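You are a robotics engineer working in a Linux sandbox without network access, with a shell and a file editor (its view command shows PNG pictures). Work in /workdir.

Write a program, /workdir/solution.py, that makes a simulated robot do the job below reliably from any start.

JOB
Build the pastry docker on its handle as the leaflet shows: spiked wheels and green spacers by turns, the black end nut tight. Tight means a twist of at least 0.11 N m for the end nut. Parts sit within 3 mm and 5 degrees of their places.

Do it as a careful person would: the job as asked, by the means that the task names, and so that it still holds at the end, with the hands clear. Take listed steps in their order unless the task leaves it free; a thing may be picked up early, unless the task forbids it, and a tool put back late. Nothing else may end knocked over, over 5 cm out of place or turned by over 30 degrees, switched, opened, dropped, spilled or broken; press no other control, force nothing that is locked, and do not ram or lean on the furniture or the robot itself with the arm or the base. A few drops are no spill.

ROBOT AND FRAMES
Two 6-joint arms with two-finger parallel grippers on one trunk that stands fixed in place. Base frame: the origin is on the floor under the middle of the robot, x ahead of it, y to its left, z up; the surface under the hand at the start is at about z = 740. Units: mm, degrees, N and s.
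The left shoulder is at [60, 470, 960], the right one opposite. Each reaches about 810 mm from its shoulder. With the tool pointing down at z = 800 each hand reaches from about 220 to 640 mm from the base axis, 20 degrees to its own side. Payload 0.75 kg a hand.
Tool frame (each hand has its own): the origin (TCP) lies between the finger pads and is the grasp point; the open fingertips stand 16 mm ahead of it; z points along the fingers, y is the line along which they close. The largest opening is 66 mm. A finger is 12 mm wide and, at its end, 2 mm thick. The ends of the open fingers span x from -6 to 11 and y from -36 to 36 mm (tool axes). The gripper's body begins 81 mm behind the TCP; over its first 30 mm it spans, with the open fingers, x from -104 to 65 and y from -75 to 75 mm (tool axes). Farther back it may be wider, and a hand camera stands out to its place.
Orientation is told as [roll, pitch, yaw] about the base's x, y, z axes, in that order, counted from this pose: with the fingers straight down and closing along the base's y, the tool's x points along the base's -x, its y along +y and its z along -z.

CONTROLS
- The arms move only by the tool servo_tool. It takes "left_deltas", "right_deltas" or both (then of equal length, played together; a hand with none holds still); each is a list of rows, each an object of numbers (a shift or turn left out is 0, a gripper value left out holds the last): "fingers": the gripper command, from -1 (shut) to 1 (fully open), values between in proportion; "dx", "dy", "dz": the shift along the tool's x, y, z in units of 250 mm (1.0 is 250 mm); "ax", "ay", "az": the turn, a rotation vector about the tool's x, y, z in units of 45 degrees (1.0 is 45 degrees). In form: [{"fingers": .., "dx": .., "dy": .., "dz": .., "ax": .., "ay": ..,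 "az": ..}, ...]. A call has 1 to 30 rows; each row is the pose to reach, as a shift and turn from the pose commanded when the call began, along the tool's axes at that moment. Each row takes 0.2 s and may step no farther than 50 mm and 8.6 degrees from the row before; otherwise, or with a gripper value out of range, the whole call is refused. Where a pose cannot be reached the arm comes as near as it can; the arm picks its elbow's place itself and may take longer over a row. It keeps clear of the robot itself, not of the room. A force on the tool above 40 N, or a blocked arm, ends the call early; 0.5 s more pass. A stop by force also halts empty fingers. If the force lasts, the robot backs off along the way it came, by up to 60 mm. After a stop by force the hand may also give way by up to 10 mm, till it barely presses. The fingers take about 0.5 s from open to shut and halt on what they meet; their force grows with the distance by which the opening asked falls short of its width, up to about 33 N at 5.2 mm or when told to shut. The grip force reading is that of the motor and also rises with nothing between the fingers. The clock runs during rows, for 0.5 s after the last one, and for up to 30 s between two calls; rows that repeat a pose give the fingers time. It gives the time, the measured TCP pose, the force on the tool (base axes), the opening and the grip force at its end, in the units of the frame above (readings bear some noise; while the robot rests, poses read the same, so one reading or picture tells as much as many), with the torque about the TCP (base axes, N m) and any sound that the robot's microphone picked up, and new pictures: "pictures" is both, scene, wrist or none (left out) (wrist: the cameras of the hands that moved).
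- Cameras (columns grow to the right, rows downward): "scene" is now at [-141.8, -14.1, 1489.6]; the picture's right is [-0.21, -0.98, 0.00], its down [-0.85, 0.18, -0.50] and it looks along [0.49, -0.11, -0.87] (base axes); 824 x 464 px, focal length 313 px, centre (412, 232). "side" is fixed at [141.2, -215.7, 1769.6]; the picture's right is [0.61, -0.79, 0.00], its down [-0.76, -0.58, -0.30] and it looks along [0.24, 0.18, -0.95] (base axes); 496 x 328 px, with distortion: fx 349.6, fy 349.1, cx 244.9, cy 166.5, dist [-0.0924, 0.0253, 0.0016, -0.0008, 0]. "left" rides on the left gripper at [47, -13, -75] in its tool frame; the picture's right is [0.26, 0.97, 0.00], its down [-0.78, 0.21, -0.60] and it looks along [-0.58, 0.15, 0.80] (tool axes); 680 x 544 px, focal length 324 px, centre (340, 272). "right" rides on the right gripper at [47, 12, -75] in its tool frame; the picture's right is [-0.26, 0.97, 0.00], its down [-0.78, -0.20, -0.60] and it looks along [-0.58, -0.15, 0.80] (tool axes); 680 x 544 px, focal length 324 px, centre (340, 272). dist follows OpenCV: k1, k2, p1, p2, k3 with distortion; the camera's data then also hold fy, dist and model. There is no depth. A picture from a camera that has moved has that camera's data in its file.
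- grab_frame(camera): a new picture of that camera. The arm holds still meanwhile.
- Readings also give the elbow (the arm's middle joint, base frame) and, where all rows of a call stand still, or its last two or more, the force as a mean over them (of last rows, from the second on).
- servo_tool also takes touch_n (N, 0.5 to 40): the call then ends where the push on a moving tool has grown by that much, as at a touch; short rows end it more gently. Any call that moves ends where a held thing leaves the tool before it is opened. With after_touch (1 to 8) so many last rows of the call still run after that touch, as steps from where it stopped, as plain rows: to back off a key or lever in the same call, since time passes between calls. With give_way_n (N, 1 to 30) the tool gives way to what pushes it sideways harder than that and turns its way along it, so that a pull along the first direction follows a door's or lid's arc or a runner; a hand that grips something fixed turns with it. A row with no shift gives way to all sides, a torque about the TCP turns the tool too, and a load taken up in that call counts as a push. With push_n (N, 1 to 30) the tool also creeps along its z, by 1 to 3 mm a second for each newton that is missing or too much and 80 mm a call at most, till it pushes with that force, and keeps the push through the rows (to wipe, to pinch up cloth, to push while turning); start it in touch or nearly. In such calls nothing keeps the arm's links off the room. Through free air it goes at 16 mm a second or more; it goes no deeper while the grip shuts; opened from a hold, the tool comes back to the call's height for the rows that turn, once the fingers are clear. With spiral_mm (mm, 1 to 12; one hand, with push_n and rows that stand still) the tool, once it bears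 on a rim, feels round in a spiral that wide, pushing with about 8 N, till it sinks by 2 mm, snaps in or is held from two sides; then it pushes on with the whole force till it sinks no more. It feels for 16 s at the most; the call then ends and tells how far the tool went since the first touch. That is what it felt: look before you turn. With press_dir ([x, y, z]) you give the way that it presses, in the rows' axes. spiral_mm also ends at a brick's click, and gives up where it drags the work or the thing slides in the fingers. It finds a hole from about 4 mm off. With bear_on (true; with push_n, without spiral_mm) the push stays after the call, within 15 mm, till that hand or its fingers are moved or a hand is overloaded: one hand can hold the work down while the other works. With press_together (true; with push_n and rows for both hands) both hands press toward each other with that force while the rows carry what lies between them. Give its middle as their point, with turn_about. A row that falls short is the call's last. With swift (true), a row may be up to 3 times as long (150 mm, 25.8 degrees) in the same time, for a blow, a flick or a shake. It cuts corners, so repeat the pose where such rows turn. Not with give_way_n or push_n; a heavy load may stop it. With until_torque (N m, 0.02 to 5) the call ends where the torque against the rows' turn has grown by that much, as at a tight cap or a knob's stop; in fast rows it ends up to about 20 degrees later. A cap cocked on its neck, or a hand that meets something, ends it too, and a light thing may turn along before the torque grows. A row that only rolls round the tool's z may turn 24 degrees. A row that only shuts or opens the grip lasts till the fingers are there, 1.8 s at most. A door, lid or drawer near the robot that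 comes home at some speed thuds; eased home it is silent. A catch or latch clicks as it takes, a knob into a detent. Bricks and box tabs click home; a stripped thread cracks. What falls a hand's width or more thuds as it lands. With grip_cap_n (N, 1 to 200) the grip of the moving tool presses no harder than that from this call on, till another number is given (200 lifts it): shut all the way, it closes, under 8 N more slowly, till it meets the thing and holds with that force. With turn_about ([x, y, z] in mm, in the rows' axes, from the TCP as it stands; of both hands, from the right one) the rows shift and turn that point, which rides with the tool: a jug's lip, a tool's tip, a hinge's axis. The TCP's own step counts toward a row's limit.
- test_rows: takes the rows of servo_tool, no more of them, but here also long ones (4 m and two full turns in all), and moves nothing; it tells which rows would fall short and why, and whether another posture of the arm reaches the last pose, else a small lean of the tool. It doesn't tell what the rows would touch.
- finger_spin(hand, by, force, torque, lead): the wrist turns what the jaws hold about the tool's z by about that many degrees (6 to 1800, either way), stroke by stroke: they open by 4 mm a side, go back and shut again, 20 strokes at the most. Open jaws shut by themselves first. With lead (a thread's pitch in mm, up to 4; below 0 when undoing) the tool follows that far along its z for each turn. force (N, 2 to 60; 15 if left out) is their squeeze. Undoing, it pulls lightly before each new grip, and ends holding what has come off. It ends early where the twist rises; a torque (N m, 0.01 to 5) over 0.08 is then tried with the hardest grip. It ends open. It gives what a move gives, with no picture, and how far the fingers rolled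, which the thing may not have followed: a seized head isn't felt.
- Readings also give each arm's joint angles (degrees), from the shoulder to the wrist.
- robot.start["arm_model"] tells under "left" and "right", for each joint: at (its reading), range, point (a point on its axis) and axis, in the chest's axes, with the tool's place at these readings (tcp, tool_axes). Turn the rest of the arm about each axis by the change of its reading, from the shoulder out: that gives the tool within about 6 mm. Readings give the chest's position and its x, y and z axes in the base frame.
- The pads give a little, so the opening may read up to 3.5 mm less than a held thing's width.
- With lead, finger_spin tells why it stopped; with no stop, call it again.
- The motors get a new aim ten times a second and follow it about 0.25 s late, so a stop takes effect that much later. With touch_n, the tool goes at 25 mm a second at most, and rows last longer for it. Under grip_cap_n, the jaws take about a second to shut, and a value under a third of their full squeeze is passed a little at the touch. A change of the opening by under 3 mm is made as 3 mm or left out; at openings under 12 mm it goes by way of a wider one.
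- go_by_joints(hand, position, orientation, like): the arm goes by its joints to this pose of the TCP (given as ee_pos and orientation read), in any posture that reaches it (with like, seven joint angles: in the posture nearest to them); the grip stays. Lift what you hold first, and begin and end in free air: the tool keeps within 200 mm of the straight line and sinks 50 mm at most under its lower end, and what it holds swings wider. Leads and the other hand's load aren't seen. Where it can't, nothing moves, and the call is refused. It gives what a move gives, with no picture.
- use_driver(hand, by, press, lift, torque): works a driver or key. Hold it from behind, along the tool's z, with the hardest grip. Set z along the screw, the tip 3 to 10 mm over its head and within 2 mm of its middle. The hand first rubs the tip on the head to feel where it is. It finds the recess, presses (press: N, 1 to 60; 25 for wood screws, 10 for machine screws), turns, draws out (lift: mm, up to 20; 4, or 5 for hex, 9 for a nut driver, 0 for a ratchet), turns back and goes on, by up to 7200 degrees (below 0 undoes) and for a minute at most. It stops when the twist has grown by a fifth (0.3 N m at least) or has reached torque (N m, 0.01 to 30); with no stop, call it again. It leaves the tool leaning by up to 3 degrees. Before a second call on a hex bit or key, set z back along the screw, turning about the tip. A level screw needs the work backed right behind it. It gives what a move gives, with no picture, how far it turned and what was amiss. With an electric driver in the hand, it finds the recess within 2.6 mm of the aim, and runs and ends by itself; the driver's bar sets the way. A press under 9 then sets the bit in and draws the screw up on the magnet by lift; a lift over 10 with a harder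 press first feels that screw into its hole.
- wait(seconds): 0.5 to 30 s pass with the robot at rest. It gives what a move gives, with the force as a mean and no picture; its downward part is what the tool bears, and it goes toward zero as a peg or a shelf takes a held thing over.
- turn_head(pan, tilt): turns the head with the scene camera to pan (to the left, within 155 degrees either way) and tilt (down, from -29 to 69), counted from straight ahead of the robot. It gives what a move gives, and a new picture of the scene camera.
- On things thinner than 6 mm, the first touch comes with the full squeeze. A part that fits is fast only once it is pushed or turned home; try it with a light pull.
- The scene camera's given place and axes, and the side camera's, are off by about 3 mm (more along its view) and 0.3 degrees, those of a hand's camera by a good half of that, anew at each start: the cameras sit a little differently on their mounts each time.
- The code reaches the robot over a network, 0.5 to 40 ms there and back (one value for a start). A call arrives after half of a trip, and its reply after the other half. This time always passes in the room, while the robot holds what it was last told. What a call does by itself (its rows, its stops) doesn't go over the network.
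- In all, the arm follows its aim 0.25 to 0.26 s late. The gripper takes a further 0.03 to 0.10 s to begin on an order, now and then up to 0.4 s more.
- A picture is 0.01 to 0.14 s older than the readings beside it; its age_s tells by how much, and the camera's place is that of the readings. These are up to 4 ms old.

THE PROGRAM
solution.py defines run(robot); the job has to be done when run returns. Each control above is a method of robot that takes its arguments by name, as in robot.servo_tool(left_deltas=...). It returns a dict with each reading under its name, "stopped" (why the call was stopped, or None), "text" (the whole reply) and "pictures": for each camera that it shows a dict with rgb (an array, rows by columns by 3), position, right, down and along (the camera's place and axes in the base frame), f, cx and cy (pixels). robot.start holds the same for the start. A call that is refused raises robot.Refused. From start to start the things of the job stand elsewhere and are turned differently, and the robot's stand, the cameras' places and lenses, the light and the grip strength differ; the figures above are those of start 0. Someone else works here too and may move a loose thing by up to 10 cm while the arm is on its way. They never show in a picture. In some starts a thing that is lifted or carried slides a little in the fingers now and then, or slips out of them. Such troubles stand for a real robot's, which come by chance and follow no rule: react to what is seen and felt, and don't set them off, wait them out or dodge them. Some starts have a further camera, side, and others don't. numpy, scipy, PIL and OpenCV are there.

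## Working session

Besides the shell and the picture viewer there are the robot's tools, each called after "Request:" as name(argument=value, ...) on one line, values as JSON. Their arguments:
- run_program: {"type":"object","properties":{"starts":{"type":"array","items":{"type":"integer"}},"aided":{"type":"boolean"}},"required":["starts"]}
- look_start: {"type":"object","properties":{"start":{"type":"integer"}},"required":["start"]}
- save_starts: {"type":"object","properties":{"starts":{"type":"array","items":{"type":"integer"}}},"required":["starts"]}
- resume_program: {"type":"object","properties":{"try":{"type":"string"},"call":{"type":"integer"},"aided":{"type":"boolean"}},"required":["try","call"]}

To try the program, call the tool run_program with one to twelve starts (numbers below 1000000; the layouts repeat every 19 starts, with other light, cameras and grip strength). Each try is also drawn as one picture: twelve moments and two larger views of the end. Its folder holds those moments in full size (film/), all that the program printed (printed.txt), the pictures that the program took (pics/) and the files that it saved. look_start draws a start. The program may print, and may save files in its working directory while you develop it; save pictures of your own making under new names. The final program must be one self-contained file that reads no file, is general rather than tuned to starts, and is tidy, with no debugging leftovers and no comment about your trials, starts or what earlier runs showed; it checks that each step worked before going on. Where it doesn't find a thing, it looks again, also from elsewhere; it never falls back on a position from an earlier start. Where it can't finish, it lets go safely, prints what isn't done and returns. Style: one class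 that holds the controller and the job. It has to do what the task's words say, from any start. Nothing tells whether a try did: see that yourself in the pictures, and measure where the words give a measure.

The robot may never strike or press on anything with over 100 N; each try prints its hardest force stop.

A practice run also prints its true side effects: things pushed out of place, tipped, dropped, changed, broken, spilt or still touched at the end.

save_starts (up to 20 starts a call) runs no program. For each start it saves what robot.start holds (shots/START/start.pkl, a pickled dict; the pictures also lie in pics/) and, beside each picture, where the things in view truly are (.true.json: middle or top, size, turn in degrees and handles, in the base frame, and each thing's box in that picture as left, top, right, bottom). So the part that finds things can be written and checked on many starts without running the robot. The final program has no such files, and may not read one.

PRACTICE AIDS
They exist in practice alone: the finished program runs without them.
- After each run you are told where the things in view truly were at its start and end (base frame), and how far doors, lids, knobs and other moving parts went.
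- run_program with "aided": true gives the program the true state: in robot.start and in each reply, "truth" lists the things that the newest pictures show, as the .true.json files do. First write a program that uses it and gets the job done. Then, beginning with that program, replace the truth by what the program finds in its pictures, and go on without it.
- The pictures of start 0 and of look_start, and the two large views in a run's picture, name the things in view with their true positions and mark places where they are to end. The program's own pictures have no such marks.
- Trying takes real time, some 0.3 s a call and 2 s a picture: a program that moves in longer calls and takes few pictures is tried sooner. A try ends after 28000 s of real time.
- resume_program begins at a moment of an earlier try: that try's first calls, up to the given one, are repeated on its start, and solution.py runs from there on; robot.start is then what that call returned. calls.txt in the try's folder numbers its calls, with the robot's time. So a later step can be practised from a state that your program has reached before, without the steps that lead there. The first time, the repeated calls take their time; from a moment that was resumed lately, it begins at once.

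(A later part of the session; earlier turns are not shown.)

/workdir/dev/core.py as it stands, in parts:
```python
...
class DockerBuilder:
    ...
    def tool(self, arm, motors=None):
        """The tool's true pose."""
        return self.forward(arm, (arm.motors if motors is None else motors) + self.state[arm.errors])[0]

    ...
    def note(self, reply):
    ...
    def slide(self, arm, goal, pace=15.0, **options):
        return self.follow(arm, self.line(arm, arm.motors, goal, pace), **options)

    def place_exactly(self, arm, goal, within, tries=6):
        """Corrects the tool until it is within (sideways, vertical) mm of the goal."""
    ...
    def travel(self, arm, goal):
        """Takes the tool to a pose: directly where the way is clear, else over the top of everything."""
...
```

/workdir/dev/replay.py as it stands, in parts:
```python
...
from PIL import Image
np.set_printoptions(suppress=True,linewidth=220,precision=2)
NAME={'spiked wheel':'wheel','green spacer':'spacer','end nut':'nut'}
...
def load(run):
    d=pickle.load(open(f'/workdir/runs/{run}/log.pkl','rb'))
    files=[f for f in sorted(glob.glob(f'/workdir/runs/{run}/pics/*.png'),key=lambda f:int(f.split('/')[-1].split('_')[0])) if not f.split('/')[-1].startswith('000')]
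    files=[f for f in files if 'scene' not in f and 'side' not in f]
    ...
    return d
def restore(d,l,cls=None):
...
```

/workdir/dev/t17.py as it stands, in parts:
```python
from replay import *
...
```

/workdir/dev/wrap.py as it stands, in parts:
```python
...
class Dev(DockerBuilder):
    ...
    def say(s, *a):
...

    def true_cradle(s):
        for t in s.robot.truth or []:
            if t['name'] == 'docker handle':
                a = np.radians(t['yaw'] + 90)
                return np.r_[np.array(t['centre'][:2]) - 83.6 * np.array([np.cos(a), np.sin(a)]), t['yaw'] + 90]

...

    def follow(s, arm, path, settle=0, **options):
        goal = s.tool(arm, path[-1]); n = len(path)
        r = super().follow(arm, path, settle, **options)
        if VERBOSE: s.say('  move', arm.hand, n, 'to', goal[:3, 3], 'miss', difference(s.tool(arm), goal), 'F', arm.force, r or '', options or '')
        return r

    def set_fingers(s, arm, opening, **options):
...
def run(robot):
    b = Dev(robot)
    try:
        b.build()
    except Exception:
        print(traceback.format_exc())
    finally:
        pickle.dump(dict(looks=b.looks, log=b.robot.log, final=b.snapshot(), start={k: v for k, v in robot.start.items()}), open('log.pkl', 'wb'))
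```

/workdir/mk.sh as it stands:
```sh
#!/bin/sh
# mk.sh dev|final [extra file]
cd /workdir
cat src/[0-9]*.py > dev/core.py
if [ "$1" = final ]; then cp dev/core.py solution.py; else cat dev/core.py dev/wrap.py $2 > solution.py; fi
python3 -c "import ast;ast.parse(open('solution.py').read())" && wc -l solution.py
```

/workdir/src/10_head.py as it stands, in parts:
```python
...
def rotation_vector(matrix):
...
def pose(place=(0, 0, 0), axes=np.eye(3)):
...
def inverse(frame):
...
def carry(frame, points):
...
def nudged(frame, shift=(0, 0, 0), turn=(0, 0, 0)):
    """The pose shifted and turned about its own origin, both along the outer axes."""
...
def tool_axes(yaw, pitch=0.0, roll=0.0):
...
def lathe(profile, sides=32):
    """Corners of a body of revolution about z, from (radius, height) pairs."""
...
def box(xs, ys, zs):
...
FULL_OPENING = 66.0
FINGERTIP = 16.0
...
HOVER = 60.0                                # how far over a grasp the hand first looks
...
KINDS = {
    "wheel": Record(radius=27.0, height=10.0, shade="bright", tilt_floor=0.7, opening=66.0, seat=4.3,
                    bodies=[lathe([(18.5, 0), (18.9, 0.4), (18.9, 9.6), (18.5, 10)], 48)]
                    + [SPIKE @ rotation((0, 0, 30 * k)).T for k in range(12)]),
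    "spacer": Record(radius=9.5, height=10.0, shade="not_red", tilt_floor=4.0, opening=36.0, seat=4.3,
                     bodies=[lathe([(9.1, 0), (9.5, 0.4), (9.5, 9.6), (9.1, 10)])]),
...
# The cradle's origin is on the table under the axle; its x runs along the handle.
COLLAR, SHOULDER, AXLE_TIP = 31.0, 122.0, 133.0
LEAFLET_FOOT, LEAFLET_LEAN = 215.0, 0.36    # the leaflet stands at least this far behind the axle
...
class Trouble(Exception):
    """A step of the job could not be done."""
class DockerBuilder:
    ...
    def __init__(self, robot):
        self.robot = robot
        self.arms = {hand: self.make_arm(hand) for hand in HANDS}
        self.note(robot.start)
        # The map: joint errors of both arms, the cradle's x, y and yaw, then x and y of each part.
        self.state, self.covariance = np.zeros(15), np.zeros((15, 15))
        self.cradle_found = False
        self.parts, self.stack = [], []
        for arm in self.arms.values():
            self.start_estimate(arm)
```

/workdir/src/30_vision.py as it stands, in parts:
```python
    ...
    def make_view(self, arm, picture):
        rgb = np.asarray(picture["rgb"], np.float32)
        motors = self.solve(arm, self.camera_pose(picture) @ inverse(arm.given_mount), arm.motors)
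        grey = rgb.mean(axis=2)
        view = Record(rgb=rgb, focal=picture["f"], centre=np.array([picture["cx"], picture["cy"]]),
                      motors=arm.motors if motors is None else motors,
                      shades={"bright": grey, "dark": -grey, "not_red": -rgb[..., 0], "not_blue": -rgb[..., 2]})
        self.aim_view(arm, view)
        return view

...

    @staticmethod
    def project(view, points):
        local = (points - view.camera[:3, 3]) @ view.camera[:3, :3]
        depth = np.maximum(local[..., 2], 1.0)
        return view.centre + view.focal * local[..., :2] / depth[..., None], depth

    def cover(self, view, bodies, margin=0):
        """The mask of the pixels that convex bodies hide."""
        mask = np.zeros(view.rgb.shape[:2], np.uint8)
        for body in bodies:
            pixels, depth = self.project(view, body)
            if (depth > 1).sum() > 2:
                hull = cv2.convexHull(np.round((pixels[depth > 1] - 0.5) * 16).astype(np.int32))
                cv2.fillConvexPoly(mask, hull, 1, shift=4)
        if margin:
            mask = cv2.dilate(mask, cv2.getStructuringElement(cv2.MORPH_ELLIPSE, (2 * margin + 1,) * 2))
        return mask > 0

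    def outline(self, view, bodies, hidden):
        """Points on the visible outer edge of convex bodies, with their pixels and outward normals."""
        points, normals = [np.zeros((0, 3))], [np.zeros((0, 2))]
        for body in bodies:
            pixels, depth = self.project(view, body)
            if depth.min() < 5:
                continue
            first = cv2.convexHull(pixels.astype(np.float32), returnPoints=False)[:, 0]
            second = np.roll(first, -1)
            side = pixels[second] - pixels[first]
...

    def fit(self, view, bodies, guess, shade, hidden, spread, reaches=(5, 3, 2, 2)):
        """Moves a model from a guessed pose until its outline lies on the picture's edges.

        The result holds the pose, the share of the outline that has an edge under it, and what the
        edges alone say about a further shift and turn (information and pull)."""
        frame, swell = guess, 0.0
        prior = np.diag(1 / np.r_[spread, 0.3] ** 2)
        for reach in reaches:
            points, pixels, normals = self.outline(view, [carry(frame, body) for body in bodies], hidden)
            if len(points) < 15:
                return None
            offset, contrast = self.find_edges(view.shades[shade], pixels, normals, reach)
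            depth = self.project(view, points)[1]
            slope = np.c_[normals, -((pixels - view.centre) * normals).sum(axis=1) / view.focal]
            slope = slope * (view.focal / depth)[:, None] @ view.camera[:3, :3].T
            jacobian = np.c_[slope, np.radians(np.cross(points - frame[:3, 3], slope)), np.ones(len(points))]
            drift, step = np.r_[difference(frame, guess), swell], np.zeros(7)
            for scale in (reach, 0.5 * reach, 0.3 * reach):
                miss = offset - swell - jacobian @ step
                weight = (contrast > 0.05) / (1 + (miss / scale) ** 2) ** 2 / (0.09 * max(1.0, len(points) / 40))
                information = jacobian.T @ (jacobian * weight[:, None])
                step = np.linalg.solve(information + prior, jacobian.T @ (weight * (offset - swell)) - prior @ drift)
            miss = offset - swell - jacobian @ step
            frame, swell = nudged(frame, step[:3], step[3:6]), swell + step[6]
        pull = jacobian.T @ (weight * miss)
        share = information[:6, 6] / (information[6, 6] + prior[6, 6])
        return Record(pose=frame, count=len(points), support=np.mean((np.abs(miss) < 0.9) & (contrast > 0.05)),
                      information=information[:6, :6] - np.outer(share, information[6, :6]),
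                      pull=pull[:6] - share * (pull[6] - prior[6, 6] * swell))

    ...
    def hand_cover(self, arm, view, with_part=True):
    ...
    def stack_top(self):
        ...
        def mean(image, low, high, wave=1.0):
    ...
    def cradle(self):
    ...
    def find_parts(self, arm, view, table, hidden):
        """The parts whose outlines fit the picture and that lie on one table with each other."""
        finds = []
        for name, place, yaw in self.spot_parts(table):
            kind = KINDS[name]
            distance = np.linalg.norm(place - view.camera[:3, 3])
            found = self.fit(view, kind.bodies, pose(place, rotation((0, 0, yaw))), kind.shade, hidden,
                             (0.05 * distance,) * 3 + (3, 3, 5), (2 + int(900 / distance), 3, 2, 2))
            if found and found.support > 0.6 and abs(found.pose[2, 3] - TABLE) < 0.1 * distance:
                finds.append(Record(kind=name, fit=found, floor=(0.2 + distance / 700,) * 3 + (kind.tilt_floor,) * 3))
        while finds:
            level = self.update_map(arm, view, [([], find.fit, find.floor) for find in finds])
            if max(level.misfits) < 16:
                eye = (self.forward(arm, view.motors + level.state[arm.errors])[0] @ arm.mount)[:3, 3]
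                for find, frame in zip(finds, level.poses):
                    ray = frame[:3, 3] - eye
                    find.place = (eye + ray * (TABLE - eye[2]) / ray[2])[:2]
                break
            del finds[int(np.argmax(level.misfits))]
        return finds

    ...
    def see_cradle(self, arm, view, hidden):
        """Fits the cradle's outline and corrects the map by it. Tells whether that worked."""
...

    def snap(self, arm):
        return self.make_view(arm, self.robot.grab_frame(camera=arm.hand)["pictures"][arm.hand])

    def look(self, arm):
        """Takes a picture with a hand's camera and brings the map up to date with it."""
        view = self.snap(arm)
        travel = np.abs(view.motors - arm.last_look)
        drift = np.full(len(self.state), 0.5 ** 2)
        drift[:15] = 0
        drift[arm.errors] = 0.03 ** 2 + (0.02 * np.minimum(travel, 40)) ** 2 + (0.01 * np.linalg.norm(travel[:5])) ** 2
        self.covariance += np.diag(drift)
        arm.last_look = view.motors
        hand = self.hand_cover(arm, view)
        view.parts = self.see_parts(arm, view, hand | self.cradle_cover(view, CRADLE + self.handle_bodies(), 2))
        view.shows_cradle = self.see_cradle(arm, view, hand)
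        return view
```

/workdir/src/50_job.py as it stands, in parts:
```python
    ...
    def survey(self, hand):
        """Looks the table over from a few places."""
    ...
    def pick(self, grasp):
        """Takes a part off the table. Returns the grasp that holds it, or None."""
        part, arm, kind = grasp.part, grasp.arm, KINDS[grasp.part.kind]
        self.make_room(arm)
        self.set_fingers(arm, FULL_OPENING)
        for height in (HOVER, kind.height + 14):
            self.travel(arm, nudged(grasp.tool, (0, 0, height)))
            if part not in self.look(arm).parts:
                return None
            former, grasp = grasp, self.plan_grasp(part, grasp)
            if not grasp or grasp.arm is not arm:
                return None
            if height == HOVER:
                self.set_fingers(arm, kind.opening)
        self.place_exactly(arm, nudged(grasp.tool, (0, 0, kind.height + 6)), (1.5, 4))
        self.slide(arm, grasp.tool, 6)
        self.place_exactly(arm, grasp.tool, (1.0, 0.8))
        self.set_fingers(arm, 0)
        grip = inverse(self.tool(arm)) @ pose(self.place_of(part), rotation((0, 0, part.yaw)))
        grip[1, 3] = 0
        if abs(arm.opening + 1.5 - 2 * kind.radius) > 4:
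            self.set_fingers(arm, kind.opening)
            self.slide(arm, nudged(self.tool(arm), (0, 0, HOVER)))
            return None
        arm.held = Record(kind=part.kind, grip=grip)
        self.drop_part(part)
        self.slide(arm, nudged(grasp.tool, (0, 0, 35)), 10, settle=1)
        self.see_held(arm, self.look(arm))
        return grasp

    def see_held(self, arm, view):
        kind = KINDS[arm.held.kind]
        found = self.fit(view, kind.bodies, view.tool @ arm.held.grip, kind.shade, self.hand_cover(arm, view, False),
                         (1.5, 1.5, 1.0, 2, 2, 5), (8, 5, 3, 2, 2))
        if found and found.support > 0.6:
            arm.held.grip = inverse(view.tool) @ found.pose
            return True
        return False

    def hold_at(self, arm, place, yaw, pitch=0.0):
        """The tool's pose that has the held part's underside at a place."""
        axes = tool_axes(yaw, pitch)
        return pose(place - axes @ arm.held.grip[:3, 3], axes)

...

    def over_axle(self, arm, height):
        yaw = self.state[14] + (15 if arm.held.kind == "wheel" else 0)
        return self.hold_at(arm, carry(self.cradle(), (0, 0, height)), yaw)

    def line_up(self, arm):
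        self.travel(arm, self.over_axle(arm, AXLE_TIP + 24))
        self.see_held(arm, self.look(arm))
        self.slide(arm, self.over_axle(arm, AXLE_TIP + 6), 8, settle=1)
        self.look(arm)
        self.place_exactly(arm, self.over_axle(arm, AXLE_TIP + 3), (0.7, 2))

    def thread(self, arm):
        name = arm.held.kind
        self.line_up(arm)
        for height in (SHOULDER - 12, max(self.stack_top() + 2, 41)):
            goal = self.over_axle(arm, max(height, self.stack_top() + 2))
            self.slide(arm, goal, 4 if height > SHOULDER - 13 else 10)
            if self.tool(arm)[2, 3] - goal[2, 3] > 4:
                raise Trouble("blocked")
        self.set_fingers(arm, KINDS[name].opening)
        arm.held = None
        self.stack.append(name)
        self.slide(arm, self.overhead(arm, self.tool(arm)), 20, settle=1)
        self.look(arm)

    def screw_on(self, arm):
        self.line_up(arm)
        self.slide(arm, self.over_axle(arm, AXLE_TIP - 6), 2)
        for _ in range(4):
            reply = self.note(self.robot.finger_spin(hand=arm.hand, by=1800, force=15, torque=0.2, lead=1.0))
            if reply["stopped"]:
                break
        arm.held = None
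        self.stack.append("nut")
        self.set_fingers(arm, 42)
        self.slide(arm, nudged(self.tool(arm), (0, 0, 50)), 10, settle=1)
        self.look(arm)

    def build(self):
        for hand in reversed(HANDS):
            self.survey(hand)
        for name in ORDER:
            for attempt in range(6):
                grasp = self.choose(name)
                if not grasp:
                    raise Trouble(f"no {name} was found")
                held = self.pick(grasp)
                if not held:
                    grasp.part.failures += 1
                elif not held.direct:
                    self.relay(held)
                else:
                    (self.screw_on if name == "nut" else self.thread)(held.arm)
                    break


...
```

View /tmp/o.png

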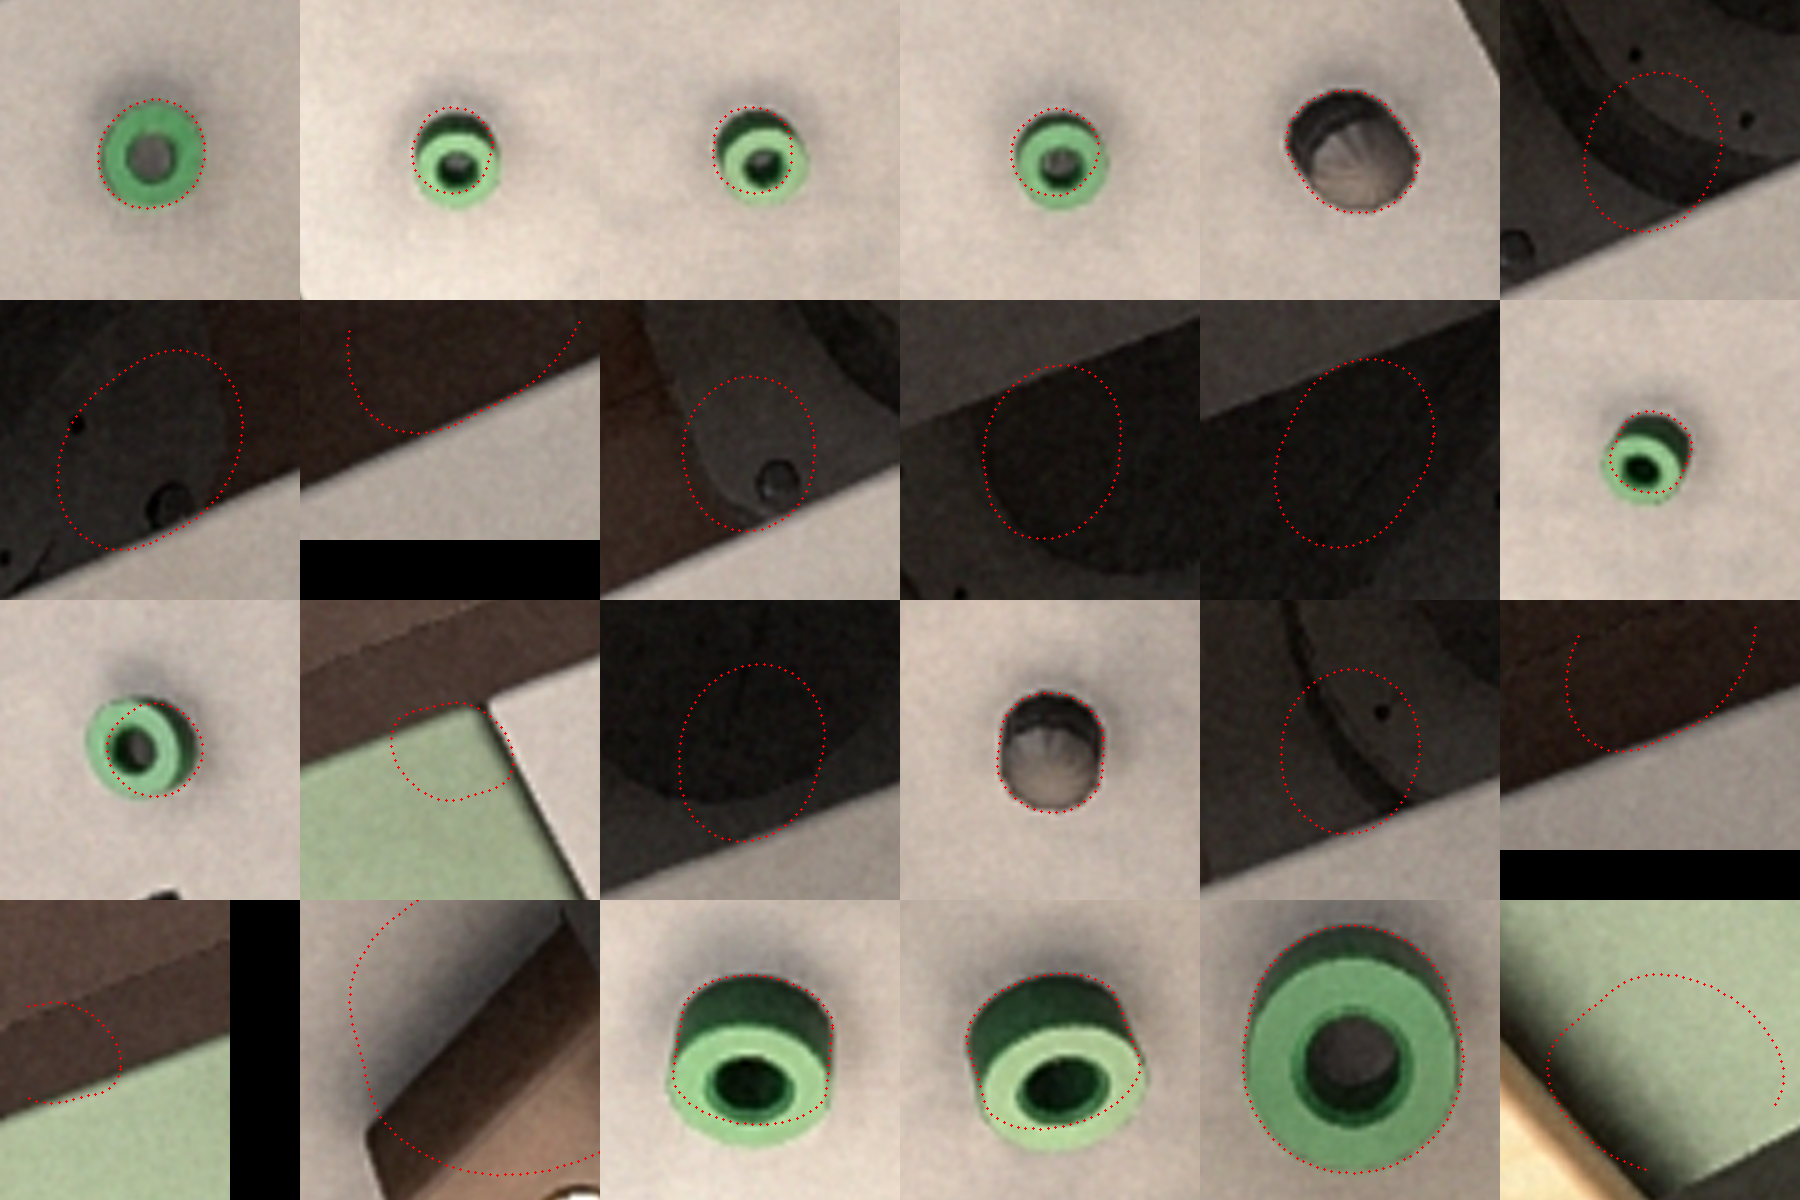

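```bash
cd /workdir && python3 dev/t17.py && echo ok
```

```text
ok
```

View /tmp/o.png

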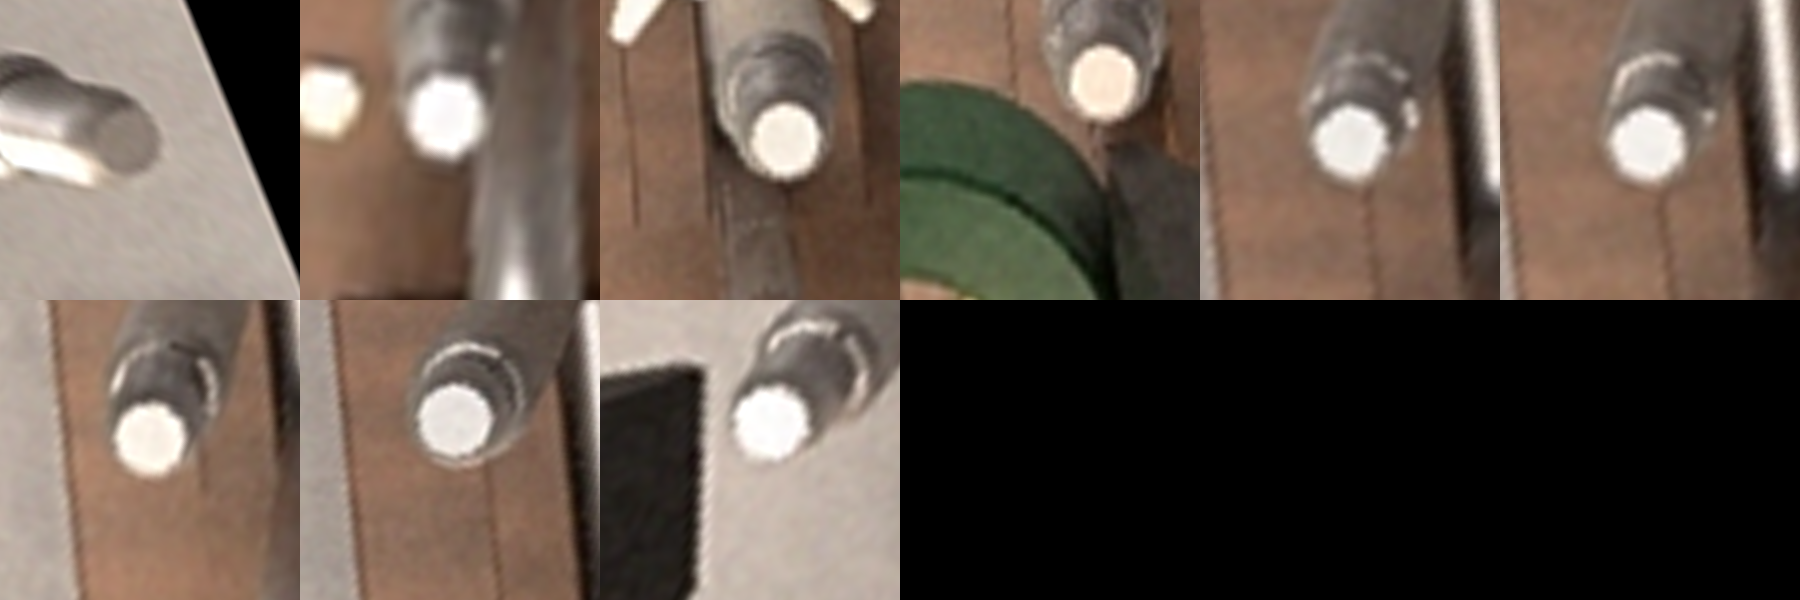

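```bash
cd /workdir && python3 - <<'EOF'
p='src/10_head.py'; s=open(p).read()
s=s.replace('shade="not_red"','shade="green"').replace("COLLAR, SHOULDER, AXLE_TIP = 31.0, 122.0, 133.0","COLLAR, SHOULDER, AXLE_TIP = 34.0, 123.0, 133.0")
open(p,'w').write(s)
p='src/30_vision.py'; s=open(p).read()
s=s.replace('''shades={"bright": grey, "dark": -grey, "not_red": -rgb[..., 0], "not_blue": -rgb[..., 2]})''','''shades={"bright": grey, "dark": -grey, "not_blue": -rgb[..., 2], "any": rgb,
                              "green": rgb[..., 1] - 1.25 * rgb[..., 0] + 120})''')
old=s[s.index("    @staticmethod\n    def find_edges"):s.index("    def fit(")]
new='''    @staticmethod
    def edge_strength(shade, places, normals):
        """By how much, and by what share, a shade falls along normals; of a colour, how it changes."""
        inner, outer = (cv2.remap(shade, (places - 0.5 + way * normals).astype(np.float32), None, cv2.INTER_LINEAR,
                                  borderMode=cv2.BORDER_REPLICATE) for way in (-1, 1))
        fall, level = inner - outer, np.maximum(np.abs(inner), np.abs(outer)) + 10
        if shade.ndim == 3:
            fall, level = np.sqrt(np.mean(fall ** 2, axis=2)), level.mean(axis=2)
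        return fall, fall / level

    def find_edges(self, shade, pixels, normals, reach):
        """Along each normal, where the strongest edge lies, and its contrast."""
        steps, rows = np.arange(-reach - 0.5, reach + 0.6, 0.5), np.arange(len(pixels))
        fall, contrast = self.edge_strength(shade, pixels[:, None] + normals[:, None] * steps[:, None], normals[:, None])
        best = 1 + (fall * (1 - 0.3 * (steps / steps[-1]) ** 2))[:, 1:-1].argmax(axis=1)
        before, peak, after = fall[rows, best - 1], fall[rows, best], fall[rows, best + 1]
        fine = np.clip(0.5 * (before - after) / np.minimum(before - 2 * peak + after, -1e-6), -1, 1)
        return steps[best] + 0.5 * fine, np.where(peak >= 0.9 * np.maximum(before, after), contrast[rows, best], 0)

    def search(self, view, points, normals, shifts, shade="any"):
        """Of many shifts of some edge points, the one with the most edge under them, and how much."""
        places = self.project(view, points + shifts[:, None])[0]
        contrast = np.maximum(self.edge_strength(view.shades[shade], places, normals)[1], 0)
        score = np.mean(contrast ** 2 / (contrast ** 2 + 0.12 ** 2), axis=1)
        return shifts[score.argmax()], score.max()

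'''
s=s.replace(old,new)
s=s.replace('''if found and found.support > 0.6 and abs(found.pose[2, 3]''','''if found and found.support > 0.72 and abs(found.pose[2, 3]''')
s=s.replace('''    def snap(self, arm):''','''    def see_tip(self, arm, view):
        """Finds the axle's tip, which has some play, by its flat end and the shaft below it."""
        hidden = self.hand_cover(arm, view)
        low = max(self.stack_top(), SHOULDER - 25)
        bodies = [lathe([(2.15, AXLE_TIP)]), lathe([(3.0, AXLE_TIP - 2), (3.0, SHOULDER + 1)]),
                  lathe([(4.0, SHOULDER), (4.0, low)])][:3 if low < SHOULDER else 2]
        edges = [self.outline(view, [carry(self.cradle(), body) for body in group], hidden)
                 for group in (bodies[:1], bodies[:1], bodies[1:])]
        points, _, normals = (np.vstack(column) for column in zip(*edges))
        grid = np.arange(-6, 6.1, 0.2)
        shift, score = self.search(view, points, normals, box(grid, grid, (0,)))
        if score > 0.5:
            self.tip = shift
        return score

    def see_held(self, arm, view):
        """Measures how the held part sits in the fingers. Tells whether that worked."""
        kind, hidden = KINDS[arm.held.kind], self.hand_cover(arm, view, with_part=False)
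        guess = view.tool @ arm.held.grip
        points, _, normals = self.outline(view, [carry(guess, body) for body in kind.bodies], hidden)
        shifts = box(np.arange(-6, 6.1, 0.3), (-0.6, -0.3, 0, 0.3, 0.6), (-2, 0, 2, 4)) @ view.tool[:3, :3].T
        guess = nudged(guess, self.search(view, points, normals, shifts)[0])
        found = self.fit(view, kind.bodies, guess, "any", hidden, (1.5, 1.5, 1.5, 2, 2, 3), (4, 3, 2, 2))
        if found and found.support > 0.6:
            arm.held.grip = inverse(view.tool) @ found.pose
            return True
        return False

    def snap(self, arm):''')
s=s.replace('''        view.shows_cradle = self.see_cradle(arm, view, hand)''','''        view.shows_cradle = not arm.held and self.see_cradle(arm, view, hand)''')
open(p,'w').write(s)

p='src/50_job.py'; s=open(p).read()
a=s.index("    def see_held"); s=s[:a]+s[s.index("    def hold_at"):]
old=s[s.index("    def over_axle"):s.index("    def build")]
new='''    def over_axle(self, arm, height):
        """The right hand's pose that has the held part, or one that it might hold, round the axle."""
        grip = arm.held.grip[:3, 3] if arm.held else (4, 0, FINGERTIP + 1)
        lean = min(1.0, (height - COLLAR) / (AXLE_TIP - COLLAR))
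        axes = tool_axes(self.state[14] + 15)
        return pose(carry(self.cradle(), (0, 0, height)) + lean * self.tip - axes @ grip, axes)

    def go_to_axle(self, arm):
        """Brings the hand over the axle, and with the posture the joint errors that were measured there."""
        self.travel(arm, self.over_axle(arm, AXLE_TIP + 24))
        for slots in (arm.errors, slice(12, 15)):
            self.state[slots] = self.state_at_axle[slots]

    def measure_axle(self):
        arm = self.arms["right"]
        self.travel(arm, self.over_axle(arm, AXLE_TIP + 50))
        for height in (24, 8):
            self.look(arm)
            self.slide(arm, self.over_axle(arm, AXLE_TIP + height), settle=1)
        view = self.look(arm)
        self.state_at_axle = self.state[:15].copy()
        self.see_tip(arm, view)

    def line_up(self, arm):
        self.go_to_axle(arm)
        self.slide(arm, self.over_axle(arm, AXLE_TIP + 11), 8, settle=1)
        self.see_held(arm, self.snap(arm))
        self.slide(arm, self.over_axle(arm, AXLE_TIP + 4), 4)
        self.place_exactly(arm, self.over_axle(arm, AXLE_TIP + 4), (1.3, 2.5))

    def thread(self, arm):
        name = arm.held.kind
        self.line_up(arm)
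        for height, pace in ((AXLE_TIP - 8, 3), (max(self.stack_top() + 2, 41), 9)):
            goal = self.over_axle(arm, height)
            self.slide(arm, goal, pace)
            if self.tool(arm)[2, 3] - goal[2, 3] > 4:
                raise Trouble("blocked")
        self.set_fingers(arm, FULL_OPENING)
        arm.held = None
        self.stack.append(name)
        self.slide(arm, self.over_axle(arm, AXLE_TIP + 8), 20, settle=1)
        self.see_tip(arm, self.snap(arm))

    def screw_on(self, arm):
        self.line_up(arm)
        self.slide(arm, self.over_axle(arm, AXLE_TIP - 4), 2)
        self.snap(arm)
        for _ in range(4):
            reply = self.note(self.robot.finger_spin(hand=arm.hand, by=1800, force=15, torque=0.2, lead=1.0))
            arm.lag = np.zeros(6)
            self.snap(arm)
            if reply["stopped"] or "twist" in reply["text"]:
                break
        arm.held = None
        self.stack.append("nut")
        self.set_fingers(arm, FULL_OPENING)
        self.slide(arm, nudged(self.tool(arm), (0, 0, 30)), 10, settle=1)
        self.snap(arm)

'''
s=s.replace(old,new)
s=s.replace('''            self.survey(hand)
''','''            self.survey(hand)
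        self.measure_axle()
''')
s=s.replace('''        self.place_exactly(arm, nudged(grasp.tool, (0, 0, kind.height + 6)), (1.5, 4))
''','''        self.place_exactly(arm, nudged(grasp.tool, (0, 0, kind.height + 14)), (2.5, 6))
''').replace("self.place_exactly(arm, grasp.tool, (1.0, 0.8))","self.place_exactly(arm, grasp.tool, (1.8, 1.0))")
s=s.replace('''        self.set_fingers(arm, FULL_OPENING)
        for height in (HOVER''','''        for height in (HOVER''').replace("            if height == HOVER:\n","            if abs(arm.opening - kind.opening) > 3:\n")
s=s.replace("        self.see_held(arm, self.look(arm))\n        return grasp","        self.see_held(arm, self.snap(arm))\n        return grasp")
open(p,'w').write(s)
p='src/10_head.py'; s=open(p).read()
s=s.replace("        self.cradle_found = False\n","        self.cradle_found, self.state_at_axle, self.tip = False, None, np.zeros(3)\n")
open(p,'w').write(s)

p='dev/wrap.py'; s=open(p).read()
s=s.replace("np.set_printoptions(","import builtins\nLOG = open('log.txt', 'w')\ndef print(*a): builtins.print(*a, file=LOG, flush=True)\nnp.set_printoptions(")
s=s.replace('''    def follow(s,''','''    def see_tip(s, arm, view):
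        r = super().see_tip(arm, view)
        s.say('  tip', s.tip, r, [(t['centre'], t.get('tilt')) for t in s.robot.truth or [] if t['name'] == 'docker handle'])
        return r

    def follow(s,''')
s=s.replace("        print(traceback.format_exc())","        print(traceback.format_exc()); builtins.print(traceback.format_exc()[-200:])")
s=s.replace("arm.force, r or '', options or '')","arm.force, r or '', options or '', s.flying())")
s=s.replace('''    def true_cradle(s):''','''    def flying(s):
        if not any(a.held for a in s.arms.values()): return ''
        c = [t for t in s.robot.log[-1][3].get('truth') or [] if t['name'] in NAME and t['centre'][2] > 750]
        return max(c, key=lambda t: t['centre'][2])['centre'] if c else ''

    def true_cradle(s):''')
open(p,'w').write(s)
EOF
./mk.sh dev && cat > dev/t18.py <<'EOF'
from replay import *
d=load('006_start0')
for n in (12,14,16,22,43):
    b,arm=restore(d,n); v=b.look(arm); print(n,[p.kind for p in v.parts])
for n in (27,29,31,51,53,55):
    b,arm=restore(d,n); v=b.snap(arm); t=time.time(); print(n,b.see_held(arm,v),arm.held.grip[:3,3],rotation_vector(v.tool@arm.held.grip),time.time()-t)
b,arm=restore(d,40); v=b.look(arm); print(b.see_tip(arm,v),b.tip)
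EOF
python3 dev/t18.py
```

```text
1087 solution.py
12 ['wheel', 'spacer', 'spacer', 'spacer', 'spacer', 'nut']
14 ['wheel', 'spacer', 'spacer', 'spacer', 'nut']
16 ['wheel', 'spacer', 'spacer', 'nut']
22 ['wheel']
43 ['spacer', 'spacer']
27 True [ 4.9  -0.2  16.96] [ 0.09 -0.42  2.36] 0.05177164077758789
29 True [ 4.94 -0.24 16.97] [ 0.46  0.32 65.17] 0.04903459548950195
31 True [ 4.94 -0.22 16.95] [ 1.18 -0.54 65.32] 0.04848122596740723
51 True [ 3.38 -0.26 17.35] [-0.86  0.03 -0.11] 0.00948190689086914
53 True [ 3.67 -0.12 16.7 ] [-1.5   0.26  3.37] 0.009238958358764648
55 True [ 3.67 -0.07 16.51] [ 0.09 -1.4   4.5 ] 0.00948023796081543
0.75476605 [-0.2  1.8  0. ]
```

Request:
run_program(starts=[0,1], aided=true)

```text
start 0: the program ran to its end; ended at 397 s after 305 calls; force stops 0; side effects: none; picture: runs/007_start0/film.png
truly, at the start (base frame, mm): spiked wheel middle [303.0, -153.0, 745.0], turned -118.0 degrees; green spacer middle [451.0, -367.0, 745.0], turned 100.0 degrees; spiked wheel middle [344.0, 59.0, 745.0], turned -77.0 degrees; green spacer middle [265.0, -282.0, 745.0], turned 55.0 degrees; spiked wheel middle [469.0, -26.0, 745.0], turned 113.0 degrees; green spacer middle [462.0, -304.0, 745.0], turned -73.0 degrees; spiked wheel middle [441.0, 111.0, 745.0], turned -141.0 degrees; green spacer middle [381.0, -330.0, 745.0], turned -133.0 degrees; spiked wheel middle [534.0, 80.0, 745.0], turned 93.0 degrees; end nut middle [529.0, -215.0, 748.0], turned -48.0 degrees; large thumb nut middle [324.0, 290.0, 748.0], turned -86.0 degrees; docker handle middle [480.0, -140.0, 812.0], turned -86.0 degrees; screw spindle middle [441.0, 329.0, 774.0], turned -86.0 degrees; spindle block middle [441.0, 329.0,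 757.0], turned -86.0 degrees; large thumb nut middle [319.0, 350.0, 748.0], turned -86.0 degrees
truly, at the end (base frame, mm): spiked wheel middle [397.0, -146.0, 779.0], turned -52.0 degrees; green spacer middle [398.0, -146.0, 799.0], turned 127.0 degrees; spiked wheel middle [319.0, 28.0, 745.0], turned -78.0 degrees; green spacer middle [397.0, -147.0, 838.0], turned 75.0 degrees; spiked wheel middle [397.0, -147.0, 809.0], turned 124.0 degrees; green spacer middle [397.0, -146.0, 789.0], turned -47.0 degrees; spiked wheel middle [397.0, -147.0, 848.0], turned -114.0 degrees; spiked wheel middle [397.0, -147.0, 828.0], turned 125.0 degrees; end nut middle [453.0, -386.0, 753.0], turned 112.0 degrees; docker handle middle [481.0, -140.0, 812.0], turned -85.0 degrees; large thumb nut middle [319.0, 350.0, 748.0], turned -86.0 degrees; large thumb nut middle [324.0, 290.0, 748.0], turned -86.0 degrees; screw spindle middle [441.0, 329.0, 774.0], turned -86.0 degrees; press bridge middle [255.0, 475.0, 749.0], turned -86.0 degrees; spindle block middle [441.0, 329.0, 757.0], turned -86.0 degrees; press stand middle [388.0, 505.0, 820.0], turned -86.0 degrees

start 1: the program ran to its end; ended at 505 s after 329 calls; force stops 0; side effects: none; picture: runs/007_start1/film.png
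truly, at the start (base frame, mm): spiked wheel middle [250.0, -32.0, 745.0], turned -128.0 degrees; green spacer middle [291.0, -214.0, 745.0], turned 69.0 degrees; spiked wheel middle [336.0, 144.0, 745.0], turned -43.0 degrees; green spacer middle [339.0, -227.0, 745.0], turned -13.0 degrees; spiked wheel middle [428.0, 5.0, 745.0], turned -111.0 degrees; green spacer middle [510.0, -212.0, 745.0], turned 87.0 degrees; spiked wheel middle [451.0, 119.0, 745.0], turned -16.0 degrees; green spacer middle [238.0, -252.0, 745.0], turned 126.0 degrees; spiked wheel middle [531.0, 45.0, 745.0], turned -87.0 degrees; end nut middle [433.0, -223.0, 748.0], turned -71.0 degrees; docker handle middle [444.0, -118.0, 812.0], turned -95.0 degrees; large thumb nut middle [358.0, 331.0, 748.0], turned -95.0 degrees; docker leaflet middle [715.0, -142.0, 873.0], turned -98.0 degrees; screw spindle middle [480.0, 351.0, 774.0], turned -95.0 degrees; large thumb nut middle [363.0, 391.0, 748.0], turned -95.0 degrees
truly, at the end (base frame, mm): spiked wheel middle [361.0, -112.0, 779.0], turned -134.0 degrees; green spacer middle [361.0, -112.0, 809.0], turned 59.0 degrees; spiked wheel middle [361.0, -113.0, 838.0], turned -78.0 degrees; spiked wheel middle [361.0, -112.0, 799.0], turned -112.0 degrees; green spacer middle [361.0, -112.0, 828.0], turned 1.0 degrees; spiked wheel middle [361.0, -113.0, 818.0], turned -27.0 degrees; green spacer middle [361.0, -113.0, 848.0], turned 56.0 degrees; spiked wheel middle [361.0, -113.0, 858.0], turned 109.0 degrees; end nut middle [361.0, -114.0, 879.0], turned 128.0 degrees; docker handle middle [445.0, -119.0, 812.0], turned -94.0 degrees; large thumb nut middle [358.0, 331.0, 748.0], turned -95.0 degrees; large thumb nut middle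 [363.0, 391.0, 748.0], turned -95.0 degrees; screw spindle middle [480.0, 351.0, 774.0], turned -95.0 degrees; press bridge middle [319.0, 525.0, 749.0], turned -95.0 degrees; spindle block middle [480.0, 351.0, 757.0], turned -95.0 degrees; press stand middle [455.0, 533.0, 820.0], turned -95.0 degrees
```

```bash
cd /workdir && grep -v "  move\|fingers right 66\|fingers right 36\|fingers left 66" runs/007_start0/log.txt | cut -c1-190 | sed -n '12,400p' | grep -v "look\|picked\|THREAD\|-> None" | head -90
```

```text
[22 t=28]   tip [-0.2 -0.4  0. ] 0.6538876 [([480.0, -140.0, 812.0], 0)]
[22 t=28] PICK wheel [ 308.9 -156.2] right yaw -42 pitch 0 cost 5
[34 t=41]   fingers right 0 -> 51.2 32.6 F [-11.4 -12.2  19.7] 
[36 t=42]   held True [ 4.6 -0.1 16.7] change [ 0.1 -0.1 -1.4 -1.3 -0.4 -0.3] opening 51.2
[39 t=48]   held True [ 4.6 -0.2 16.9] change [-0.1 -0.   0.2 -0.2  0.1  0.1] opening 51.2
[48 t=57]   tip [0.6 2.4 0. ] 0.7466011 [([481.0, -139.0, 812.0], 1)]
[48 t=57] PICK spacer [ 473.4 -303.4] right yaw 0 pitch 0 cost 0
[61 t=70]   fingers right 0 -> 16.9 33.2 F [-2.6  8.8 11. ] 
[63 t=72]   held True [ 4.9 -0.1 17.2] change [ 0.3 -0.1 -0.8 -0.2 -1.   0.8] opening 16.9
[66 t=77]   held True [ 5.2  0.1 16.5] change [ 0.2  0.3 -0.6 -1.8 -0.6 -0.4] opening 16.9
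[73 t=85]   tip [ 0.6 -1.6  0. ] 0.7324582 [([481.0, -140.0, 812.0], 1)]
[73 t=85] PICK wheel [349.4  60.1] left yaw -31 pitch 0 cost 36
[82 t=98]   fingers left 0 -> 51.2 32.9 F [-7.9  9.4  7.3] 
[84 t=99]   held True [ 4.9  0.3 17.2] change [-1.2  0.3 -0.8  0.1 -0.1  0.5] opening 51.2
[84 t=99] RELAY
[86 t=100]   held True [ 4.9  0.3 17.3] change [-0.1 -0.   0.1 -0.3 -0.1 -0.1] opening 51.2
[90 t=106] PICK wheel [323.8  28.2] right yaw -2 pitch 0 cost 0
[96 t=117] PICK FAILED
[96 t=117] PICK wheel [447.  113.4] left yaw -35 pitch 0 cost 36
[104 t=132]   fingers left 0 -> 51.2 33.1 F [ 4.7 -2.6 12.6] 
[106 t=133]   held True [ 3.4  0.2 17. ] change [-0.2  0.2 -0.6 -0.2  0.1  0.1] opening 51.2
[106 t=133] RELAY
[108 t=136]   held True [ 3.3  0.2 17.2] change [-0.1  0.   0.2 -0.1 -0.3 -0.1] opening 51.2
[112 t=141] PICK wheel [292.  -45.4] right yaw -5 pitch 0 cost 1
[118 t=152] PICK FAILED
[118 t=152] PICK wheel [320.9  30.9] right yaw -2 pitch 0 cost 0
[122 t=156] PICK FAILED
[122 t=156] PICK wheel [293.7 -43.8] right yaw -4 pitch 0 cost 1
[126 t=160] PICK FAILED
[126 t=160] PICK spacer [ 463.1 -360.3] right yaw 0 pitch 0 cost 0
[133 t=171]   fingers right 0 -> 17.4 32.7 F [-5.8 -2.3  3.7] 
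[135 t=173]   held True [ 3.7 -0.1 17.3] change [-0.5 -0.1  0.5 -0.   0.2  0.1] opening 17.4
[138 t=177]   held True [ 3.8  0.1 16.8] change [ 0.1  0.2 -0.5 -1.8 -1.8 -1.1] opening 17.4
[144 t=184]   tip [0.4 1.8 0. ] 0.7745851 [([481.0, -139.0, 812.0], 1)]
[144 t=184] PICK wheel [473.5 -19.4] right yaw 39 pitch -12 cost 49
[150 t=192]   fingers right 0 -> 51.2 32.7 F [-10.7 -11.8   5.7] 
[152 t=194]   held True [ 6.3 -0.2 17.8] change [ 0.4 -0.2 -0.2 -0.2 -0.2  0.7] opening 51.2
[152 t=194] RELAY
[154 t=195]   held True [ 6.2 -0.2 18. ] change [-0.1 -0.   0.2 -0.2 -0.2  0. ] opening 51.2
[159 t=201] PICK wheel [426.  -45.4] right yaw 8 pitch 0 cost 1
[168 t=210]   fingers right 0 -> 51.2 33.2 F [1.3 0.4 4.8] 
[170 t=212]   held True [ 6.3 -0.3 17.6] change [ 1.1 -0.3  0.  -0.3 -0.8 -0.6] opening 51.2
[173 t=217]   held True [ 6.3 -0.3 17.5] change [ 0.   0.1 -0.1 -0.1 -0.5 -0.1] opening 51.2
[180 t=225]   tip [-1.2 -2.2  0. ] 0.7371693 [([479.0, -140.0, 812.0], 1)]
[180 t=225] PICK spacer [ 395.4 -321.9] right yaw 0 pitch 0 cost 0
[187 t=234]   fingers right 0 -> 17.7 33.7 F [ 0.3 -0.1  5.4] 
[189 t=235]   held True [ 5.1 -0.1 17. ] change [ 0.4 -0.1 -0.  -0.5 -0.6 -0.9] opening 17.7
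[192 t=240]   held True [ 6.4  0.9 14.5] change [ 1.3  1.  -2.5 -4.7 -4.3 -3.4] opening 17.7
[198 t=247]   tip [ 0.8 -2.2  0. ] 0.7293747 [([481.0, -140.0, 812.0], 1)]
[198 t=247] PICK wheel [539.5  90.2] left yaw -41 pitch -12 cost 49
[212 t=264]   fingers left 0 -> 51.2 33.0 F [-12.7   9.5   5.4] 
[214 t=266]   held True [ 7.9  0.4 17.7] change [ 1.   0.4 -1.   0.3 -0.1  1.4] opening 51.2
[214 t=266] RELAY
[216 t=268]   held True [ 7.9  0.4 17.6] change [ 0.   0.  -0.1  0.  -0.3  0. ] opening 51.2
[221 t=275] PICK wheel [396.6 -14.7] right yaw -12 pitch 0 cost 1
[230 t=291]   fingers right 0 -> 51.2 32.9 F [-5.7 -7.5  7.8] 
[232 t=293]   held True [ 4.8 -0.1 16.8] change [-0.5 -0.1 -0.6 -0.6  0.1  0.2] opening 51.2
[235 t=297]   held True [ 4.6 -0.2 17.1] change [-0.2 -0.1  0.3  0.1 -0.2  0. ] opening 51.2
[241 t=304]   tip [ 0.2 -0.4  0. ] 0.74942756 [([481.0, -140.0, 812.0], 0)]
[241 t=304] PICK spacer [ 279.3 -275.8] right yaw 0 pitch 0 cost 0
[248 t=312]   fingers right 0 -> 17.7 32.9 F [-1.8  0.3 11.9] 
[250 t=314]   held True [ 4.5 -0.2 17.1] change [-0.4 -0.2 -0.7  0.1 -0.1 -0.4] opening 17.4
[253 t=318]   held True [ 4.7  0.  16.6] change [ 0.2  0.2 -0.5 -1.4 -1.1  0.4] opening 17.4
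[262 t=327]   tip [-0.2 -0.6  0. ] 0.7682231 [([481.0, -140.0, 812.0], 0)]
[262 t=327] PICK wheel [298.5 -42.1] right yaw -5 pitch 0 cost 1
[269 t=336]   fingers right 0 -> 51.5 32.8 F [-4.1 -8.7  7.5] 
[271 t=337]   held True [ 2.5 -0.1 17.2] change [-0.4 -0.1  0.4 -0.3 -0.2 -1.7] opening 51.5
[274 t=342]   held True [ 2.5 -0.1 17.1] change [-0.   0.  -0.1  0.5  0.1  0.3] opening 51.2
[280 t=348]   tip [ 0.2 -0.4  0. ] 0.7867996 [([481.0, -139.0, 812.0], 0)]
[280 t=348] PICK nut [ 543.7 -204.8] right yaw 90 pitch 0 cost 11
[283 t=354]   fingers right 42.0 -> 42.1 0.1 F [1.8 2.  2.9] 
[290 t=361]   fingers right 0 -> 23.4 33.1 F [ 4.8  2.2 -0.8] 
[292 t=362]   held True [ 3.4  0.2 14.7] change [ 1.   0.2 -1.9 -1.2 -2.1  0.9] opening 23.4
[292 t=362] SCREW_ON
[295 t=368]   held True [ 3.5  0.3 14.3] change [ 0.   0.2 -0.5 -0.3 -1.1 -1.2] opening 23.4
  [301] finger_spin {'hand': 'right', 'by': 1800, 'force': 15, 'torque': 0.2, 'lead': 1.0} stopped: the grip shut on nothing | heard: thud / fingers rolled: 130.0 / strokes: 2 / stopped: the
```

```bash
cd /workdir && tail -32 runs/007_start1/log.txt | cut -c1-520
```

```text
[299 t=369]   move right 3 to [ 366.2 -114.   893.9] miss [ 1.1 -0.6 -0.7  0.1 -0.   0.1] F [-0.9 -1.8  1.4]   [361.0, -112.0, 882.0]
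[300 t=370]   move right 4 to [ 366.3 -114.   881.9] miss [ 1.2 -0.3  0.1  0.1  0.1  0.1] F [2.1 1.8 3. ]   [362.0, -112.0, 871.0]
[301 t=371]   move right 2 to [ 366.4 -113.9  872.9] miss [-0.2 -0.2  0.9  0.1 -0.2 -0.5] F [3.7 1.4 3.9]   [361.0, -112.0, 863.0]
[302 t=372]   fingers right 66.0 -> 66.0 0.0 F [-3.3 -3.3  1.4] 
[303 t=373]   move right 2 to [ 365.1 -114.4  898. ] miss [ 0.1  1.1  3.6  0.1 -0.5  0. ] F [-1.  -0.7 -5.4]   
[304 t=373]   tip [-1.6 -1.   0. ] 0.60836595 [([445.0, -118.0, 812.0], 1)]
[304 t=373] thread -> None
[304 t=373] PICK nut [ 427.1 -226.5] right yaw 0 pitch 0 cost 0
[305 t=376]   move right 10 to [ 428.1 -226.5  817. ] miss [-0.9  0.6 -0.3  1.1 -0.  -0.1] F [2.9 1.4 2.8]   
[306 t=376] look right at [ 431.4 -225.1  818.1] moved [ 4.3  0.8  1.4 -0.   1.   0.1] cradle True [ 0.6 -2.3 -0.1]  n[ 3 -3] map n 0.5s
[307 t=378]   fingers right 42.0 -> 42.0 0.1 F [-3.8 -1.8  2.1] 
[308 t=379]   move right 2 to [ 436.9 -225.9  787. ] miss [ 2.1 -0.5  0.8  0.2 -0.1  0. ] F [-3.1 -2.9  2.4]   
[309 t=379] look right at [ 438.8 -226.3  787.2] moved [-0.1  0.1 -0.6  0.  -0.   0. ] cradle False [ 0.6 -2.3 -0.1]  n[ 3 -3] map n 0.5s
[310 t=381]   move right 6 to [ 436.9 -225.9  757. ] miss [-0.1  1.   2.1  0.1 -0.3 -0.4] F [1.2 2.  2.8]   
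[311 t=382]   move right 1 to [ 436.9 -225.9  757. ] miss [-0.3 -1.5 -1.   0.1  0.2 -0.2] F [-7.4 -4.3  3.2]   
[312 t=382]   move right 1 to [ 436.9 -225.9  757. ] miss [ 0.4 -1.8 -0.8 -0.   0.4 -0.2] F [-7.3 -5.7  1.3]   
[313 t=383]   move right 1 to [ 436.9 -225.9  757. ] miss [-0.1  0.6 -0.9 -0.1  0.1 -0. ] F [ 7.4  5.3 -4.4]   
[314 t=384]   fingers right 0 -> 23.4 30.4 F [2.9 1.3 0.4] 
[315 t=386]   move right 4 to [ 436.9 -225.9  792. ] miss [ 2.2 -0.1  0.2  0.3  0.2 -0.1] F [-2.7 -1.1 -4.5]   [361.0, -112.0, 858.0]
[316 t=386]   held True [ 1.   0.3 15.8] change [ 0.4  0.3 -0.3 -1.8 -1.7  0. ] opening 23.4
[316 t=386] picked
[316 t=386] SCREW_ON
[317 t=389]   move right 11 to [ 361.8 -114.1  912.8] miss [-0.5 -2.3 -0.2 -0.2 -0.3 -0. ] F [-0.9 -1.6  2.5]   [358.0, -115.0, 902.0]
[318 t=390]   move right 2 to [ 361.8 -115.4  899.8] miss [ 1.1 -1.9 -1.8 -0.3 -0.1 -0.3] F [-7.6 -6.8  0.1]   [362.0, -114.0, 889.0]
[319 t=390]   held True [ 1.1  0.5 15.3] change [ 0.   0.2 -0.5 -0.6 -2.2 -3.1] opening 23.4
[320 t=391]   move right 2 to [ 361.8 -115.6  892.3] miss [ 0.8  1.   0.2 -0.1  0.   0.1] F [0.9 1.  3.5]   [362.0, -111.0, 884.0]
[321 t=392]   move right 5 to [ 361.9 -115.5  884.3] miss [ 0.4  2.7  3.9  0.6 -0.2  0.3] F [ 4.3  4.7 15. ]   [361.0, -110.0, 880.0]
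  [323] finger_spin {'hand': 'right', 'by': 1800, 'force': 15, 'torque': 0.2, 'lead': 1.0} stopped: None | fingers rolled: 201.0 / strokes: 5
  [325] finger_spin {'hand': 'right', 'by': 1800, 'force': 15, 'torque': 0.2, 'lead': 1.0} stopped: the grip shut on nothing | fingers rolled: 60.0 / strokes: 1 / stopped: the grip shut on nothing
[327 t=503]   fingers right 66.0 -> 66.0 0.1 F [1.7 2.  1.7] 
[328 t=505]   move right 4 to [ 364.5 -109.4  908.4] miss [-1.2 -1.4 -5.8 -0.7  0.5 -0.3] F [-0.7 -1.2 -5.3]   
[329 t=505] screw_on -> None
```

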